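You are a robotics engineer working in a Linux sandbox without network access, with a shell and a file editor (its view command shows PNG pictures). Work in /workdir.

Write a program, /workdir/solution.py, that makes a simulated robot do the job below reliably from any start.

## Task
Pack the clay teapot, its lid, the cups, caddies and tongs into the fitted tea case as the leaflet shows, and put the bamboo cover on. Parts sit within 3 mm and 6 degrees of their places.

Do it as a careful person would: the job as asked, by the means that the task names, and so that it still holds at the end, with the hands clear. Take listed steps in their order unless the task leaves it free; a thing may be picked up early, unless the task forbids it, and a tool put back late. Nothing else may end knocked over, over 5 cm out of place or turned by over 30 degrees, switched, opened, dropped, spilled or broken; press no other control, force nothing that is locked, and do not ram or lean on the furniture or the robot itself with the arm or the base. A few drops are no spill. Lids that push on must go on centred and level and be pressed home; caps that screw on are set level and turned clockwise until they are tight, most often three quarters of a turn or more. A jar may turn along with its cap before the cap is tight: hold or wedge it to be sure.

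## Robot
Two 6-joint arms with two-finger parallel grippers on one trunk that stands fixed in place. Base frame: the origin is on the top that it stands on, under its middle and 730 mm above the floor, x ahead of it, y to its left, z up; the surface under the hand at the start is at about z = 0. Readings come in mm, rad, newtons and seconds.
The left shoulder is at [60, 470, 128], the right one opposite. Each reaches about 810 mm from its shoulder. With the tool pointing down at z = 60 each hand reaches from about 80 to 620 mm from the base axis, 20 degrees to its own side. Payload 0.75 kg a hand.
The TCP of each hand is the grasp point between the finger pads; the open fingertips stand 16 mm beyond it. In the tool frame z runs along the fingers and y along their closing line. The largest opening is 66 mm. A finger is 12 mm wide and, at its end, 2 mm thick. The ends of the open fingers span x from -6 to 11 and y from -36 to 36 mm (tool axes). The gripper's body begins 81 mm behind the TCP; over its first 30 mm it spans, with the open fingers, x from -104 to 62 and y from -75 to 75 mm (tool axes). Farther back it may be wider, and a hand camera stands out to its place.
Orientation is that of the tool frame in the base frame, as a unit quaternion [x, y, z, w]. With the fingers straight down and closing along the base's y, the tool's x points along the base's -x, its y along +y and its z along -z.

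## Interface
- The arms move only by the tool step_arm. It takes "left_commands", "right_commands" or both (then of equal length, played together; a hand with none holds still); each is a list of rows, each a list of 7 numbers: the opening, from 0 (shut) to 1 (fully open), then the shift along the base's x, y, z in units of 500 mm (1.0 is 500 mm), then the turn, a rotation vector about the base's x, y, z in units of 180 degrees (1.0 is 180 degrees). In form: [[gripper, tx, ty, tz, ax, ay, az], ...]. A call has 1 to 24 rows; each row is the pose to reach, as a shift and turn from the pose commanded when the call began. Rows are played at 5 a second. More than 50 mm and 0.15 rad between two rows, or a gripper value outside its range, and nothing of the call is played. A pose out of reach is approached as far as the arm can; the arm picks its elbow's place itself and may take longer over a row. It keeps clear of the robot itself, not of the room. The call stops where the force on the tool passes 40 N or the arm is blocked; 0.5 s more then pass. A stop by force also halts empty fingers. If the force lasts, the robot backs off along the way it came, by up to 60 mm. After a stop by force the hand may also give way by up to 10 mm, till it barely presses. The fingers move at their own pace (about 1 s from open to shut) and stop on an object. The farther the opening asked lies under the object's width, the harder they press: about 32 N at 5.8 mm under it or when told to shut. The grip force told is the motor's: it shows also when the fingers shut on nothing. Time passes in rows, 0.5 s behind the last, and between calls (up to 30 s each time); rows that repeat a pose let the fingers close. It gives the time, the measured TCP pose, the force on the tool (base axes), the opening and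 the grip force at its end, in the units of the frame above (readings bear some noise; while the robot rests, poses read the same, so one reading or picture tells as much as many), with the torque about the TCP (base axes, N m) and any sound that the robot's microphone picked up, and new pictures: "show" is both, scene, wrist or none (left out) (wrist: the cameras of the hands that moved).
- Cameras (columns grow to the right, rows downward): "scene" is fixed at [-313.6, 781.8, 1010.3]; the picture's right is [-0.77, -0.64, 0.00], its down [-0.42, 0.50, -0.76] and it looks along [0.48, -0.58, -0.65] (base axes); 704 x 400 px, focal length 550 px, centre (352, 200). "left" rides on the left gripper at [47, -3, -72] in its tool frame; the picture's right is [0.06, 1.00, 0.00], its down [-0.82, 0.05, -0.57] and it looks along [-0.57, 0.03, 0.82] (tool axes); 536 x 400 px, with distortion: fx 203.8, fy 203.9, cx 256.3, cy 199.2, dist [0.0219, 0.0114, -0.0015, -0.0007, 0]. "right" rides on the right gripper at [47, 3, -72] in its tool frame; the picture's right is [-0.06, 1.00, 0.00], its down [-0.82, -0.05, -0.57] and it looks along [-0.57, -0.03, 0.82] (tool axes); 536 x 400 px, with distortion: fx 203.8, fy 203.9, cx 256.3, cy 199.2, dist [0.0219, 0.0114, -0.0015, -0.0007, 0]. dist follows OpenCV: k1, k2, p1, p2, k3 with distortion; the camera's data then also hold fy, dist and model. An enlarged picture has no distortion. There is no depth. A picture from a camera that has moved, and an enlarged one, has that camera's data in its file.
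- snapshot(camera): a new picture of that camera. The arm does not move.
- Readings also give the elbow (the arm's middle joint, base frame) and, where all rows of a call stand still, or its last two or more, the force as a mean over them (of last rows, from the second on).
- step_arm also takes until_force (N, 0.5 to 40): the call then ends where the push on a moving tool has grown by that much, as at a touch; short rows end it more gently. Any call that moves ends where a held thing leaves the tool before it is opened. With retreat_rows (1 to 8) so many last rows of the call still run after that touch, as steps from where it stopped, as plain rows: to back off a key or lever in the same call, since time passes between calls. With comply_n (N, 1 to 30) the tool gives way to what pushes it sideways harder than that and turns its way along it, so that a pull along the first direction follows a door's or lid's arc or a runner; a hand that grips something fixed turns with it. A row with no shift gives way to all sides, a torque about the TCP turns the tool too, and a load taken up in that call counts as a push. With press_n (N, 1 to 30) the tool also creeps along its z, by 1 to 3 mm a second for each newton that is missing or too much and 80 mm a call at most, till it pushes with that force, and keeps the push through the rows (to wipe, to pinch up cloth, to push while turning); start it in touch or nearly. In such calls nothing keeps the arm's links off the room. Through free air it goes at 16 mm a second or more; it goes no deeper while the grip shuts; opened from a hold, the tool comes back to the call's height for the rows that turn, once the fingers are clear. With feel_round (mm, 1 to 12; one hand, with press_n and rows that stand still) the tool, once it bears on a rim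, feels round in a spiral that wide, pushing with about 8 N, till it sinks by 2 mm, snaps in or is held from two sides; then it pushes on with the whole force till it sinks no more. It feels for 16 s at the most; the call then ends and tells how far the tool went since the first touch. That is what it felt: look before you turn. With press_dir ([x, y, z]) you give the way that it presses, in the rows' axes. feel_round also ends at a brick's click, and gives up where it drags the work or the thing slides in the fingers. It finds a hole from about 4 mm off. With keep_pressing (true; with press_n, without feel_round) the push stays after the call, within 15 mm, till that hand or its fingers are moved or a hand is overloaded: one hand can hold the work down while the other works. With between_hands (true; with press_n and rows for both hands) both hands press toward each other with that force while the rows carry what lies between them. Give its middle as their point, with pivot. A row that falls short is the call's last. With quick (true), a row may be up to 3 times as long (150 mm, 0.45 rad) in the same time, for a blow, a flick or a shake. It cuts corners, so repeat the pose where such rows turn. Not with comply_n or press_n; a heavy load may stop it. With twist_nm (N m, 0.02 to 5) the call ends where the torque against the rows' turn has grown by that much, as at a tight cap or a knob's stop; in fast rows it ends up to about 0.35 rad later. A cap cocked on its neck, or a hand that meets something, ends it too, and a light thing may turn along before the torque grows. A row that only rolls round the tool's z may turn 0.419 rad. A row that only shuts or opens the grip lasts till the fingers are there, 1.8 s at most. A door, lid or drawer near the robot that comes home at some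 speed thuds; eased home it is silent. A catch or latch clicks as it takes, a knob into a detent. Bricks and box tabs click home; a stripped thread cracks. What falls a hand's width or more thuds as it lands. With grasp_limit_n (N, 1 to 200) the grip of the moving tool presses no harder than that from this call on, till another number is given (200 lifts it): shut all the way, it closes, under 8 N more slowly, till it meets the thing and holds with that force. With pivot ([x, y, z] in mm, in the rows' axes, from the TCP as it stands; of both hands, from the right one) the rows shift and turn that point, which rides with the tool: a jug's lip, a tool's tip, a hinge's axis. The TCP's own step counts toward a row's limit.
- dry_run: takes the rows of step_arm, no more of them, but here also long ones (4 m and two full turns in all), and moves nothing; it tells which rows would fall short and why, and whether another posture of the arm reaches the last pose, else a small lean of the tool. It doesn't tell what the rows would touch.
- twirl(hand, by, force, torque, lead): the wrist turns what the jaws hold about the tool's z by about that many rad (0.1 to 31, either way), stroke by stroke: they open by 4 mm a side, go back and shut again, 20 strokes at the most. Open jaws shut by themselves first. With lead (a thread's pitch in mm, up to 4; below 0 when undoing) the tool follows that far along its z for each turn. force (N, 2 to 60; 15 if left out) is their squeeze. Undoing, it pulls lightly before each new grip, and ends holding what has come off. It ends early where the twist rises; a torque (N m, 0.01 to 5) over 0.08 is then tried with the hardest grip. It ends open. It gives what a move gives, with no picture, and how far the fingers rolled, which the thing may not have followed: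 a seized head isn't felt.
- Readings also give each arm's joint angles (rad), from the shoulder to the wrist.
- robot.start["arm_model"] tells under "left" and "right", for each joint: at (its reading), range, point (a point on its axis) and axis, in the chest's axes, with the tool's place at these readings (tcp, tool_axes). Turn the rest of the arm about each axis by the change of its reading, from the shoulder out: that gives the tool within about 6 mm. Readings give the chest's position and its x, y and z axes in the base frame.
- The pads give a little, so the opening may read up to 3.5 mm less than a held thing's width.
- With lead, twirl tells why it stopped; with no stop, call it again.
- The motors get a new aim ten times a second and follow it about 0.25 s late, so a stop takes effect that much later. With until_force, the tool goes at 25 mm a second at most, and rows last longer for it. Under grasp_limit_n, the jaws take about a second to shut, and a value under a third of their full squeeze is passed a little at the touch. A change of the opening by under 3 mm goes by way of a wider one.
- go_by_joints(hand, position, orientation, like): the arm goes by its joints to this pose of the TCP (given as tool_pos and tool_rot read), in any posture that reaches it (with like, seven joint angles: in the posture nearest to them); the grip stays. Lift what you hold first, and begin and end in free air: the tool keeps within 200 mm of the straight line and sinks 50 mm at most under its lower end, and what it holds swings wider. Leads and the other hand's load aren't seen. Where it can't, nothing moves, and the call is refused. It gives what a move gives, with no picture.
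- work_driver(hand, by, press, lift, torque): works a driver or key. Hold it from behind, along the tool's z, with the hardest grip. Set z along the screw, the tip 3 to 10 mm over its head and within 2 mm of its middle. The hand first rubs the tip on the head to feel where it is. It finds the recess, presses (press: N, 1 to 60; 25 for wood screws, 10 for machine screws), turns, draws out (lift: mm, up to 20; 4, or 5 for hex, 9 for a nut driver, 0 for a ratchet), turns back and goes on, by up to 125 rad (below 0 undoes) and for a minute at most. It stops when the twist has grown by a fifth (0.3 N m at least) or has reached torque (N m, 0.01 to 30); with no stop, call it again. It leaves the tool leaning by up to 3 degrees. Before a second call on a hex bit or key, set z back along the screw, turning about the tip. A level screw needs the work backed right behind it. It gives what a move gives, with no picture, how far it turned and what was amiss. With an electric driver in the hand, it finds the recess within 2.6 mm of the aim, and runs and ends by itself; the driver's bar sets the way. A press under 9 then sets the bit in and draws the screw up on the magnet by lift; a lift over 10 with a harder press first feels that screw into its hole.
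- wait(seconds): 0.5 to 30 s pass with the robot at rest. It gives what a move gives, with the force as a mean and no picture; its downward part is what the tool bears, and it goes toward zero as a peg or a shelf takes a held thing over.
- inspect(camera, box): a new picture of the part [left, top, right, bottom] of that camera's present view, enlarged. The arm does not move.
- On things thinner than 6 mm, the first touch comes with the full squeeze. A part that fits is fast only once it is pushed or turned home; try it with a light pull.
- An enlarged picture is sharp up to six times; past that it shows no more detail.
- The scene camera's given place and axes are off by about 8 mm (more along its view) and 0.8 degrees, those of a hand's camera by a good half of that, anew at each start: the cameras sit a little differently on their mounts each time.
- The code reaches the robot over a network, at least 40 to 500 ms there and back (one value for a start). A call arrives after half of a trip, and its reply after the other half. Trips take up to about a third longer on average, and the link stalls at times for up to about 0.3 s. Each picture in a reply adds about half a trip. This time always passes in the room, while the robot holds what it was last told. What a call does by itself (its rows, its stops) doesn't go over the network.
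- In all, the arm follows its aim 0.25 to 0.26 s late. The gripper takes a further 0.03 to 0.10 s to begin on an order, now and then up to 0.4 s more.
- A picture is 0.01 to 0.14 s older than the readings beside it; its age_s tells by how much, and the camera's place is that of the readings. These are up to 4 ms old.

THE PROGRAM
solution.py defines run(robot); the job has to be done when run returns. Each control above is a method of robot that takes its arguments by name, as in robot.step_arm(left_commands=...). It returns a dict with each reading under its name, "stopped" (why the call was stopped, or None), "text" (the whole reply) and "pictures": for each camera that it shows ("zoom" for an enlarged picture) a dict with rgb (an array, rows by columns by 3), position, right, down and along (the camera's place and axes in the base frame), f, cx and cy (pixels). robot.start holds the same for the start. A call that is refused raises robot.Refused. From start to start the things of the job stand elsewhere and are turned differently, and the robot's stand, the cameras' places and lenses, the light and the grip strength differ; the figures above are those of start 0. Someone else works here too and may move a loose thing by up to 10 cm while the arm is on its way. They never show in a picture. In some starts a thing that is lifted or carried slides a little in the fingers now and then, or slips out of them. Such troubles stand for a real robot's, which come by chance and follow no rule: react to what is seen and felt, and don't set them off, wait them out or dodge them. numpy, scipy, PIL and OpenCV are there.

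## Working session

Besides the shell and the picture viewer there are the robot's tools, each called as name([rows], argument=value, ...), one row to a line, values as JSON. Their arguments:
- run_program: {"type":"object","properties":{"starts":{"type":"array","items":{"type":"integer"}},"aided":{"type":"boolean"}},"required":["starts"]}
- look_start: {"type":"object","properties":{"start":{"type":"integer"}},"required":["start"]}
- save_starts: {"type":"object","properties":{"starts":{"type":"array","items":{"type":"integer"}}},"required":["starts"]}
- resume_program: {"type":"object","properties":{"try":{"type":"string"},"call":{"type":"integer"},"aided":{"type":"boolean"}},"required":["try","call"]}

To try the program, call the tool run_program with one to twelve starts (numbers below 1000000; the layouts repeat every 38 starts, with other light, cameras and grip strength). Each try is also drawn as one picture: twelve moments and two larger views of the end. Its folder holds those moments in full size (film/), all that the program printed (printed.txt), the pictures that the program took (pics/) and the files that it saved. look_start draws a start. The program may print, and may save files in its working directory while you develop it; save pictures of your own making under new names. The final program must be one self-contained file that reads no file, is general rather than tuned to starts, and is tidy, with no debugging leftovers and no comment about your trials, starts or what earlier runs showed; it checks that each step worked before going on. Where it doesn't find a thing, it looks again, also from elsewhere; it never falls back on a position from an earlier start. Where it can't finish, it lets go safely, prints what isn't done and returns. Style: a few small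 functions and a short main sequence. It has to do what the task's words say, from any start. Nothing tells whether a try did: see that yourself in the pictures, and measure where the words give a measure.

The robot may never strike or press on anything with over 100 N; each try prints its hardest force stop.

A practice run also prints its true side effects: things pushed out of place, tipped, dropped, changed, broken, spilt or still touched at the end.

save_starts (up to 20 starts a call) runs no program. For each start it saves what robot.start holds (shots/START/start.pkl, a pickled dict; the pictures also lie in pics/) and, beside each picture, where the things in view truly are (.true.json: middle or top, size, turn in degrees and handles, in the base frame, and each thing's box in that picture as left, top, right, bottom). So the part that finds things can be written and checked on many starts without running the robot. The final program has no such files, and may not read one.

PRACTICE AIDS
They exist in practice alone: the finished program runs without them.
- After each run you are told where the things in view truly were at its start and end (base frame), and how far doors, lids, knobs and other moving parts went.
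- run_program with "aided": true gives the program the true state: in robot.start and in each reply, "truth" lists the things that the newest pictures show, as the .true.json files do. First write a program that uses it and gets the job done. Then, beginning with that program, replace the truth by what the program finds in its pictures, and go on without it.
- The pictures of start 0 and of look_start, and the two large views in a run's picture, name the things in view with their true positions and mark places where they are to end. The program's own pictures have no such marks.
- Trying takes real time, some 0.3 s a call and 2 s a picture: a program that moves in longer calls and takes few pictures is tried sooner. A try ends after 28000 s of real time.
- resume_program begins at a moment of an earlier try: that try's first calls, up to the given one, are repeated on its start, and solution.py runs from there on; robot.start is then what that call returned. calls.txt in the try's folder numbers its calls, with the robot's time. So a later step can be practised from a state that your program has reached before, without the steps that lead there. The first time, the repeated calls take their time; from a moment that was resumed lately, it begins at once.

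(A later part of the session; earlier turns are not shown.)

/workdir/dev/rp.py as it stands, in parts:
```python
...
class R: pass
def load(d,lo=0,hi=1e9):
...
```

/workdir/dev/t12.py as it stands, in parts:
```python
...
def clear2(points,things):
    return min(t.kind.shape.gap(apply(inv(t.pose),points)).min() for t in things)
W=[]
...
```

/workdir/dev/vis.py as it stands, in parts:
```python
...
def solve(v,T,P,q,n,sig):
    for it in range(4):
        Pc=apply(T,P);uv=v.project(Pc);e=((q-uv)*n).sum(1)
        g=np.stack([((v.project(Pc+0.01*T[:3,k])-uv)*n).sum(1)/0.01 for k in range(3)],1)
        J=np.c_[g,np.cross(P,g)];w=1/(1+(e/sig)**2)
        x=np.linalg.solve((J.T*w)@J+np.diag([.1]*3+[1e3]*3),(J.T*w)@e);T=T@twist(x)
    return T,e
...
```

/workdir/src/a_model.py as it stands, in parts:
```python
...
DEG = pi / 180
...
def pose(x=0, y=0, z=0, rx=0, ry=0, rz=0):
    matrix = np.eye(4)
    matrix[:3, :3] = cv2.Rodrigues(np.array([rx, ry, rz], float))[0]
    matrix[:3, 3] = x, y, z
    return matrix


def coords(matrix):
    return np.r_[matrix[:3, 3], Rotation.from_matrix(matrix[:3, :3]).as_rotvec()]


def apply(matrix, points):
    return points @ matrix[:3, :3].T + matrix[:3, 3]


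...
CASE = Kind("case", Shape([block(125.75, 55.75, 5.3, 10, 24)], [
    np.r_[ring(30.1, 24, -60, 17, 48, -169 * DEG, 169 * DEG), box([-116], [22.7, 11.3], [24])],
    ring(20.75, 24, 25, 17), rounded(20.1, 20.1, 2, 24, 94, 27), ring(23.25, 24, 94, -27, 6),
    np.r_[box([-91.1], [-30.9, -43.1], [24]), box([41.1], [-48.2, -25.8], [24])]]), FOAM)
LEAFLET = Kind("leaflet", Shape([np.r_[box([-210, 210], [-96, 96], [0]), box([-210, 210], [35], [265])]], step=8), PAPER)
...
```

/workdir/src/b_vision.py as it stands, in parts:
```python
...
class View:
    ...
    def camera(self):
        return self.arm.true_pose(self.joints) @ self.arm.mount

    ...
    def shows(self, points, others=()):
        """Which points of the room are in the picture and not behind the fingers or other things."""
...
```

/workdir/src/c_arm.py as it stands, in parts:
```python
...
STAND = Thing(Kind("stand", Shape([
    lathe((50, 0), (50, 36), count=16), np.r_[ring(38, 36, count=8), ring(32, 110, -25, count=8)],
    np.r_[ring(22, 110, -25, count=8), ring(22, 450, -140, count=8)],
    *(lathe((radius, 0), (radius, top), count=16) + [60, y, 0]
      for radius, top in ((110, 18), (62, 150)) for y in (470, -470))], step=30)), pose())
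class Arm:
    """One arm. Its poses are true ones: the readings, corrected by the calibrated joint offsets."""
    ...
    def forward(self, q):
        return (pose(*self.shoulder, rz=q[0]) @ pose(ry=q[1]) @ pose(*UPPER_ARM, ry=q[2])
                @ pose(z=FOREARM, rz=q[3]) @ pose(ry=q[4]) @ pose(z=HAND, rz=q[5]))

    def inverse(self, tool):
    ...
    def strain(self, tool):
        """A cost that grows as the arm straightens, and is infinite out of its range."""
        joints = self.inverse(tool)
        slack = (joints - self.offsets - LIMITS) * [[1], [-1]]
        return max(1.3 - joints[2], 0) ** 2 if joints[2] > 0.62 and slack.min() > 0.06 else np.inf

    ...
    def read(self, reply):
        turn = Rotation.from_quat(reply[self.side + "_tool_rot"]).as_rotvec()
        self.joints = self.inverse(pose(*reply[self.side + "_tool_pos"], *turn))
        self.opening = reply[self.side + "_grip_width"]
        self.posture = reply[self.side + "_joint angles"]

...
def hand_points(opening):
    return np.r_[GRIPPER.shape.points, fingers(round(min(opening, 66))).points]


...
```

```bash
cd /workdir && cat > dev/t13.py <<'E'
import sys;sys.argv.append('[]');sys.path.insert(0,'dev')
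from t12 import *
C=[c for c in product((60,130,200,270,340,420),(60,150,250,350,420),(280,),(-50,-25,0,25,50),(0,15,30))]
P=lambda a,x,y,z,yaw,tilt:pose(x,y*a.sign,z,rz=yaw*a.sign*DEG)@pose(ry=pi+tilt*DEG)
s,p,T,V0,J=W[0]
big=[t for w in W for t in w[2] if t.kind is LEAFLET]+[STAND]
C=[c for c in C if all(a.strain(P(a,*c))<.1 and a.inverse(P(a,*c))[2]<2.5 and clear2(apply(P(a,*c),hand_points(66)[::5]),big)>60 for a in p.arms)]
print(len(C))
pts=[];wt=[]
for w in W:
    for t in w[2]:
        if t.kind is LEAFLET:continue
        i=np.linspace(0,len(t.kind.shape.points)-1,24).astype(int);pts.append(apply(t.pose,t.kind.shape.points[i]));wt.append(2 if t.kind is CASE else 1)
pts=np.array(pts);wt=np.array(wt);big=np.ptp(pts,axis=1).max(1)>150
M=[]
for c in C:
    m=[]
    for a,v0 in zip(p.arms,V0):
        v=copy.copy(v0);v.joints=a.inverse(P(a,*c));d=norm(pts.mean(1)-v.camera[:3,3],axis=1)
        m.append(v.shows(pts.reshape(-1,3)).reshape(len(pts),-1).mean(1)**3*np.clip((560+100*big-d)/150,0,1))
    M.append(m)
M=np.array(M)
def score(I):
    f=-np.sort(-M[I].reshape(-1,len(pts)),0)[:3];return -(wt*((1-f)*np.array([[3],[2],[.7]])).sum(0)**2).mean()
rng=np.random.default_rng(0)
for n in (6,7):
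  for tr_ in range(2):
    I=list(rng.integers(len(C),size=n))
    for it in range(3):
        for k in range(n):I[k]=max(range(len(C)),key=lambda j:score(I[:k]+[j]+I[k+1:]))
    f=-np.sort(-M[I].reshape(-1,len(pts)),0)[:3]
    print(n,round(score(I),3),sorted(C[i] for i in I),(f<.5).sum(1))
E
python3 dev/t13.py
```

```text
304
6 -0.172 [(60, 150, 280, -50, 15), (130, 350, 280, 0, 15), (270, 150, 280, -50, 15), (270, 150, 280, 25, 15), (340, 150, 280, 25, 0), (340, 420, 280, -50, 0)] [ 0  3 54]
6 -0.188 [(60, 150, 280, -50, 15), (270, 150, 280, 50, 15), (270, 420, 280, -25, 15), (340, 150, 280, 25, 0), (340, 150, 280, 50, 30), (420, 350, 280, -50, 15)] [ 0  3 49]
7 -0.101 [(130, 250, 280, 0, 15), (200, 250, 280, -50, 15), (270, 150, 280, -25, 15), (270, 150, 280, 25, 15), (270, 420, 280, -25, 15), (340, 150, 280, 50, 0), (340, 150, 280, 50, 30)] [ 0  3 17]
7 -0.091 [(60, 150, 280, -50, 15), (200, 350, 280, 0, 15), (200, 420, 280, -25, 15), (270, 150, 280, 0, 15), (340, 150, 280, 25, 0), (340, 150, 280, 50, 0), (340, 150, 280, 50, 30)] [ 0  1 29]
```

```bash
cd /workdir && cat dev/t9.py; python3 dev/t9.py runs/009_start22 160 180 | cut -c1-170
```

```text
from rp import *
d,lo,hi=sys.argv[1],int(sys.argv[2]),int(sys.argv[3])
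r=R();r.start,C=pickle.load(open(d+'/log.pkl','rb'));A={s:Arm(r,s) for s in('left','right')}
np.set_printoptions(formatter={'float':lambda x:'%5.1f'%x})
for i,(n,kw,rep) in enumerate(C):
    if n=='go_by_joints':
        a=A[kw['hand']];a.command=pose(*kw['position'],*Rotation.from_quat(kw['orientation']).as_rotvec());a.read(rep)
    if n=='step_arm':
        s='left' if 'left_commands' in kw else 'right';a=A[s];rows=kw[s+'_commands'];row=np.array(rows[-1]);c0=a.inverse(a.command);q0=a.joints
        p=a.command[:3,3]+row[1:4]*500;a.command=pose(0,0,0,*row[4:]*pi)@a.command;a.command[:3,3]=p;a.read(rep)
        if rep['stopped']:a.command=a.forward(a.joints)
        c=a.inverse(a.command)
        if lo<=i+1<=hi:print(i+1,s[0],len(rows),'%.1f'%rep['time'],'dcmd',(c-c0)*1e3,'dq',(a.joints-q0)*1e3,'lag',(c-a.joints)*1e3,a.opening)
160 r 10 250.2 dcmd [202.4 611.2 -1017.1 -38.2 451.9 232.4] dq [195.5 582.5 -1012.0 -31.9 452.0 220.2] lag [  3.0  -1.6 -23.3  -3.1   7.1   5.9] 53.8
162 r 4 252.2 dcmd [  4.8  12.0  92.0 -10.3 -115.2  12.2] dq [  5.6  17.8  66.0 -11.8 -102.0  10.2] lag [  2.2  -7.4   2.6  -1.6  -6.1   7.9] 53.8
164 r 3 253.9 dcmd [-14.3   1.6  59.1  20.0 -72.8   2.3] dq [ -7.7   5.8  54.1  14.1 -68.2   8.2] lag [ -4.4 -11.6   7.7   4.2 -10.6   2.0] 53.8
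166 r 2 255.4 dcmd [  8.3  12.0  -2.7  -7.4  -0.1 -12.7] dq [  1.7   3.2  13.9  -1.1 -15.7  -8.4] lag [  2.2  -2.8  -8.9  -2.2   5.0  -2.3] 53.8
168 r 2 257.0 dcmd [  4.6   1.8 -10.2 -14.5   1.7  23.2] dq [  3.4   8.0  -8.7 -12.0   8.0  15.3] lag [  3.3  -9.0 -10.4  -4.6  -1.2   5.6] 53.8
170 r 2 258.5 dcmd [  5.0 -25.6  17.2 -12.0  -7.8  10.5] dq [  4.0   0.3   7.8  -8.5  -6.4   7.0] lag [  4.3 -34.9  -1.0  -8.2  -2.6   9.1] 53.8
172 r 2 260.2 dcmd [  1.6   1.4 -15.0  -5.2   4.3   8.6] dq [  4.3  -0.4  -8.4 -10.7   6.6  18.2] lag [  1.6 -33.1  -7.7  -2.6  -5.0  -0.5] 53.8
174 r 2 261.6 dcmd [ -8.5  28.8  10.7  11.7  -2.1  -7.2] dq [ -4.6   0.4   5.4   8.5  -4.8  -8.9] lag [ -2.2  -4.7  -2.3   0.6  -2.2   1.2] 53.8
176 r 2 263.1 dcmd [ -1.4   2.6  11.6   4.4 -18.2   5.2] dq [ -0.8   3.4  10.3   0.9 -18.0   3.3] lag [ -2.8  -5.5  -0.9   4.0  -2.4   3.1] 53.8
177 r 2 264.2 dcmd [  0.0   4.0   6.8  -0.4 -10.8   0.9] dq [ -0.2   3.1   7.4  -0.2 -10.5   0.4] lag [ -2.7  -4.6  -1.6   3.9  -2.7   3.6] 53.8
178 r 2 265.3 dcmd [ -0.0   4.1   6.6  -0.4 -10.7   0.9] dq [ -0.3   2.5   9.3   1.3 -13.2  -0.2] lag [ -2.4  -2.9  -4.3   2.2  -0.2   4.7] 53.8
179 r 2 266.4 dcmd [  0.0   4.3   6.3  -0.4 -10.6   0.9] dq [ -0.1   4.1   7.7  -0.5 -11.6   3.2] lag [ -2.3  -2.7  -5.7   2.2   0.9   2.4] 53.8
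180 r 2 267.5 dcmd [ -0.0   4.4   6.1  -0.4 -10.5   0.9] dq [ -0.4   0.8   1.1  -1.6  -6.4  -0.3] lag [ -1.9   0.9  -0.7   3.5  -3.3   3.7] 53.8
```

```bash
cd /workdir && cat > dev/t14.py <<'E'
from rp import *
def seq(d):
    r=R();r.start,C=pickle.load(open(d+'/log.pkl','rb'));A={s:Arm(r,s) for s in('left','right')};out={s:[] for s in A}
    for i,(n,kw,rep) in enumerate(C):
        if isinstance(rep,str):continue
        if n=='go_by_joints':
            a=A[kw['hand']];a.command=pose(*kw['position'],*Rotation.from_quat(kw['orientation']).as_rotvec());a.read(rep)
        if n=='step_arm':
            s='left' if 'left_commands' in kw else 'right';a=A[s];rows=kw[s+'_commands'];row=np.array(rows[-1]);c0=a.inverse(a.command);q0=a.joints
            p=a.command[:3,3]+row[1:4]*500;a.command=pose(0,0,0,*row[4:]*pi)@a.command;a.command[:3,3]=p;a.read(rep)
            if rep['stopped']:a.command=a.forward(a.joints)
            c=a.inverse(a.command);out[s].append([i+1,len(rows),rep['time'],rep[s+'_ft_force'][2],*(c-c0)*1e3,*(a.joints-q0)*1e3,*(c-a.joints)*1e3,*a.joints])
    return [np.array(v) for v in out.values()]
if __name__=='__main__':
  for d in sys.argv[1:]:
    for X in seq(d):
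        t='';dq,lag=X[:,10:16],X[:,16:22]
        for j in range(6):
            ok=(X[:,1]<=5)&(abs(dq[:,j])>2)&(X[:,3]<7);s=np.sign(dq[:,j])
            m=[np.median(lag[ok&(s==k),j]) for k in(-1,1)];b=lag[:,j]-np.where(s>0,m[1],m[0]);b=b.clip(-10,10)
            both=ok[1:]&ok[:-1];same=s[1:]==s[:-1]
            cc=lambda k:np.corrcoef(b[1:][k],b[:-1][k])[0,1]
            t+='| %4.0f %4.0f sd%.1f r%4.1f %4.1f '%(*m,b[ok].std(),cc(both&same),cc(both&~same))
        print(len(X),t)
E
python3 dev/t14.py runs/009_* 2>/dev/null
```

```text
105 |   -1    2 sd2.2 r-0.6  0.7 |  -40   -6 sd5.1 r 0.4  nan |  -15   -0 sd5.1 r 0.3  0.7 |   -2    1 sd3.2 r-0.5  0.3 |   -6    3 sd4.7 r 0.2  0.1 |   -2    1 sd4.0 r-0.1  0.0 
156 |   -3    2 sd3.0 r 0.2  0.3 |  -31   -1 sd4.3 r 0.8  nan |  -16    2 sd4.1 r 0.6  0.7 |   -1    4 sd3.8 r 0.3  0.0 |   -5    0 sd4.2 r 0.5 -0.4 |   -5    2 sd5.1 r 0.4  0.2 
126 |   -2    2 sd2.5 r 0.2 -0.7 |  -47   -4 sd4.5 r 0.9  0.9 |  -14    1 sd3.6 r 0.1  0.4 |   -3    0 sd3.9 r 0.7  0.5 |   -5    3 sd4.1 r 0.2  0.4 |   -3    2 sd4.2 r 0.3 -0.3 
135 |   -3    2 sd2.3 r-0.0 -0.7 |  -39   -3 sd5.0 r 0.7  0.6 |  -16   -1 sd4.2 r 0.4  0.5 |   -2    1 sd3.6 r-0.0  0.2 |   -3    4 sd4.3 r 0.3 -0.3 |   -2    2 sd4.3 r-0.2 -0.4 
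151 |   -3    1 sd2.4 r 0.1  0.4 |  -45   -4 sd4.8 r 0.8 -0.3 |  -13   -1 sd4.4 r 0.3 -0.0 |   -2   -1 sd3.3 r 0.2 -0.1 |   -5    2 sd4.3 r 0.3 -0.4 |   -3   -0 sd4.1 r 0.1  0.2 
111 |   -2    1 sd1.9 r 0.4  0.5 |  -48   -5 sd4.3 r 0.7  0.7 |  -15    2 sd5.0 r 0.6  0.6 |   -2    4 sd4.8 r 0.6 -0.1 |   -6    3 sd4.5 r 0.5 -0.7 |   -4    3 sd4.9 r 0.0 -0.2 
```

```bash
cd /workdir && cat > dev/t15.py <<'E'
from t14 import *
r=R();r.start=pickle.load(open('shots/0/start.pkl','rb'));a=Arm(r,'left')
def jac(q):
    f=lambda q:apply(a.forward(q),np.array([0,0,20.]))
    J=np.array([(f(q+1e-4*e)-f(q))*10 for e in np.eye(6)]).T
    return pose(rz=-q[0])[:3,:3]@J
XS=[X for d in sys.argv[1:] for X in seq(d)]
JS=[np.array([jac(x[22:28]) for x in X]) for X in XS]
def sim(L0,gain,mode,common=0):
    E=[]
    for X,J in zip(XS,JS):
        L=np.array(L0,float)
        for x,j in zip(X,J):
            dq,lag=x[10:16],x[16:22];s=(dq>0).astype(int);mv=abs(dq)>1.0
            if x[3]>7 or abs(x[4:10]).max()<.01:continue
            e=(lag-np.choose(s,L))*mv
            if abs(e[1])>20:continue
            if x[1]<=5:E.append(j@e)
            if mode=='pos':e=np.r_[np.linalg.solve(j[:,:3],j@e),0,0,0]
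            L[s,range(6)]+=gain*e.clip(-10,10);L[1-s,range(6)]+=common*gain*e.clip(-10,10)
    return np.sqrt(np.mean(np.square(E),0))
A=[[-3, -44, -18, -5, -7, -5], [3, -3, 4, 5, 5, 5]];B=[[-2.5,-42,-15,-2,-5,-3],[2,-4,0,1.5,3,2]]
for L in(A,B):
  for mode in('jnt','pos'):
    for c in(0,1):print(mode,c,*[sim(L,g,mode,c) for g in(0,.2,.4,.7)])
X=np.vstack(XS);ok=(X[:,1]<=5)&(X[:,3]<7)&(X[:,11]>1)&(X[:,12]>2)&(X[:,14]<-2);print(np.corrcoef(X[ok,16:22].T),X[ok,16:22].std(0))
E
python3 dev/t15.py runs/009_* 2>/dev/null
```

```text
jnt 0 [1.25 0.9  2.62] [1.   0.79 2.3 ] [1.01 0.84 2.37] [1.09 0.95 2.43]
jnt 1 [1.25 0.9  2.62] [1.24 0.95 2.43] [1.26 1.02 2.43] [1.33 1.13 2.4 ]
pos 0 [1.25 0.9  2.62] [1.05 0.95 2.29] [1.07 1.   2.34] [1.15 1.12 2.36]
pos 1 [1.25 0.9  2.62] [1.22 0.95 2.37] [1.25 1.   2.31] [1.32 1.1  2.3 ]
jnt 0 [1.08 0.73 2.31] [1.   0.78 2.33] [1.02 0.84 2.39] [1.1  0.95 2.45]
jnt 1 [1.08 0.73 2.31] [1.   0.76 2.2 ] [1.  0.8 2.1] [1.05 0.87 2.03]
pos 0 [1.08 0.73 2.31] [1.   0.77 2.25] [1.02 0.81 2.28] [1.09 0.9  2.28]
pos 1 [1.08 0.73 2.31] [0.99 0.78 2.21] [0.98 0.83 2.03] [1.02 0.9  1.97]
[[ 1.   -0.03 -0.06 -0.51  0.01  0.54]
 [-0.03  1.   -0.21  0.11  0.19 -0.08]
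 [-0.06 -0.21  1.    0.14 -0.85 -0.09]
 [-0.51  0.11  0.14  1.   -0.02 -0.69]
 [ 0.01  0.19 -0.85 -0.02  1.    0.01]
 [ 0.54 -0.08 -0.09 -0.69  0.01  1.  ]] [2.9  8.14 4.27 4.87 4.26 5.57]
```

```bash
cd /workdir && cat > dev/t16.py <<'E'
from t14 import *
np.set_printoptions(formatter={'float':lambda x:'%5.1f'%x})
d='runs/009_start22'
r=R();r.start,C=pickle.load(open(d+'/log.pkl','rb'));a=Arm(r,'right')
X=seq(d)[1]
for x in X:
    i=int(x[0])
    if 160<=i<=180:
        rep=C[i-1][2];a.read(rep);q=np.array(rep['right_joint angles'])[[0,1,3,4,5,6]]
        t=''
        if C[i][0]=='snapshot':
            p=C[i][2]['pictures']['right'];T=pose(*p['position'],*Rotation.from_matrix(np.c_[p["right"], p["down"], p["along"]]).as_rotvec())
            t=coords(inv(a.tool)@T@inv(a.mount))*[1,1,1,1e3,1e3,1e3]
        print(i,'pose-ja',(a.joints-q)*1e3,'lag ja',x[16:22]+(a.joints-q)*1e3,t)
print(rep['right_tool_rot'],rep['right_tool_pos'],rep['right_joint angles'])
E
python3 dev/t16.py
```

```text
160 pose-ja [ -0.1  -0.4  -0.3  -1.2   0.2   1.0] lag ja [  3.0  -2.0 -23.6  -4.4   7.3   7.0] [  0.6   0.2   0.2  -1.3   0.6  -1.0]
162 pose-ja [  0.5  -0.6   0.7  -1.1  -0.9   1.3] lag ja [  2.7  -8.0   3.4  -2.7  -7.0   9.2] [  0.7   0.3   0.3  -1.5   0.6   0.5]
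164 pose-ja [ -0.2   0.2   0.8  -0.9  -1.1   0.5] lag ja [ -4.6 -11.4   8.5   3.3 -11.7   2.5] [  1.1  -0.0   0.6  -0.8   0.8  -0.5]
166 pose-ja [ -0.5   0.4   0.7   0.0  -0.8  -0.9] lag ja [  1.7  -2.4  -8.2  -2.2   4.2  -3.2] [  1.1   0.4   0.3   0.6  -0.1  -0.9]
168 pose-ja [ -0.1  -0.6   1.0  -1.0  -1.9   2.4] lag ja [  3.2  -9.6  -9.4  -5.6  -3.1   8.0] [  0.2   0.1  -0.0  -1.7  -2.5  -0.4]
170 pose-ja [ -0.1  -0.3  -0.2  -1.5   0.7   0.5] lag ja [  4.2 -35.1  -1.3  -9.6  -1.9   9.6] [  1.3  -0.2   0.6  -0.6   1.2   0.6]
172 pose-ja [  1.2  -0.7   0.4   0.8   0.4   2.7] lag ja [  2.8 -33.7  -7.3  -1.8  -4.6   2.1] [  0.8  -0.0  -0.1  -0.4  -1.1  -2.0]
174 pose-ja [ -0.4  -0.2   0.7   0.3  -1.4   0.7] lag ja [ -2.6  -5.0  -1.5   0.9  -3.7   1.9] [  1.0  -0.3   0.7  -1.0   0.9   0.3]
176 pose-ja [  0.8   1.2  -1.0  -0.7   1.5   1.0] lag ja [ -2.1  -4.3  -1.9   3.3  -0.9   4.1] 
177 pose-ja [  0.6   1.2  -0.5  -0.9   2.1   1.4] lag ja [ -2.1  -3.3  -2.1   2.9  -0.7   5.0] 
178 pose-ja [  0.3  -0.3  -0.3   0.4  -1.1  -0.7] lag ja [ -2.1  -3.2  -4.6   2.5  -1.3   3.9] 
179 pose-ja [  0.3  -1.2   0.5  -0.1  -0.8   2.5] lag ja [ -2.1  -3.9  -5.2   2.1   0.1   4.8] 
180 pose-ja [ -0.2  -0.4  -0.4  -1.7  -0.1   2.1] lag ja [ -2.1   0.5  -1.1   1.7  -3.4   5.8] 
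[-0.361, 0.928, 0.044, 0.074] [282.4, 24.0, 53.2] [1.164, 0.616, 0.0, 1.255, -0.047, 1.105, 0.438]
```

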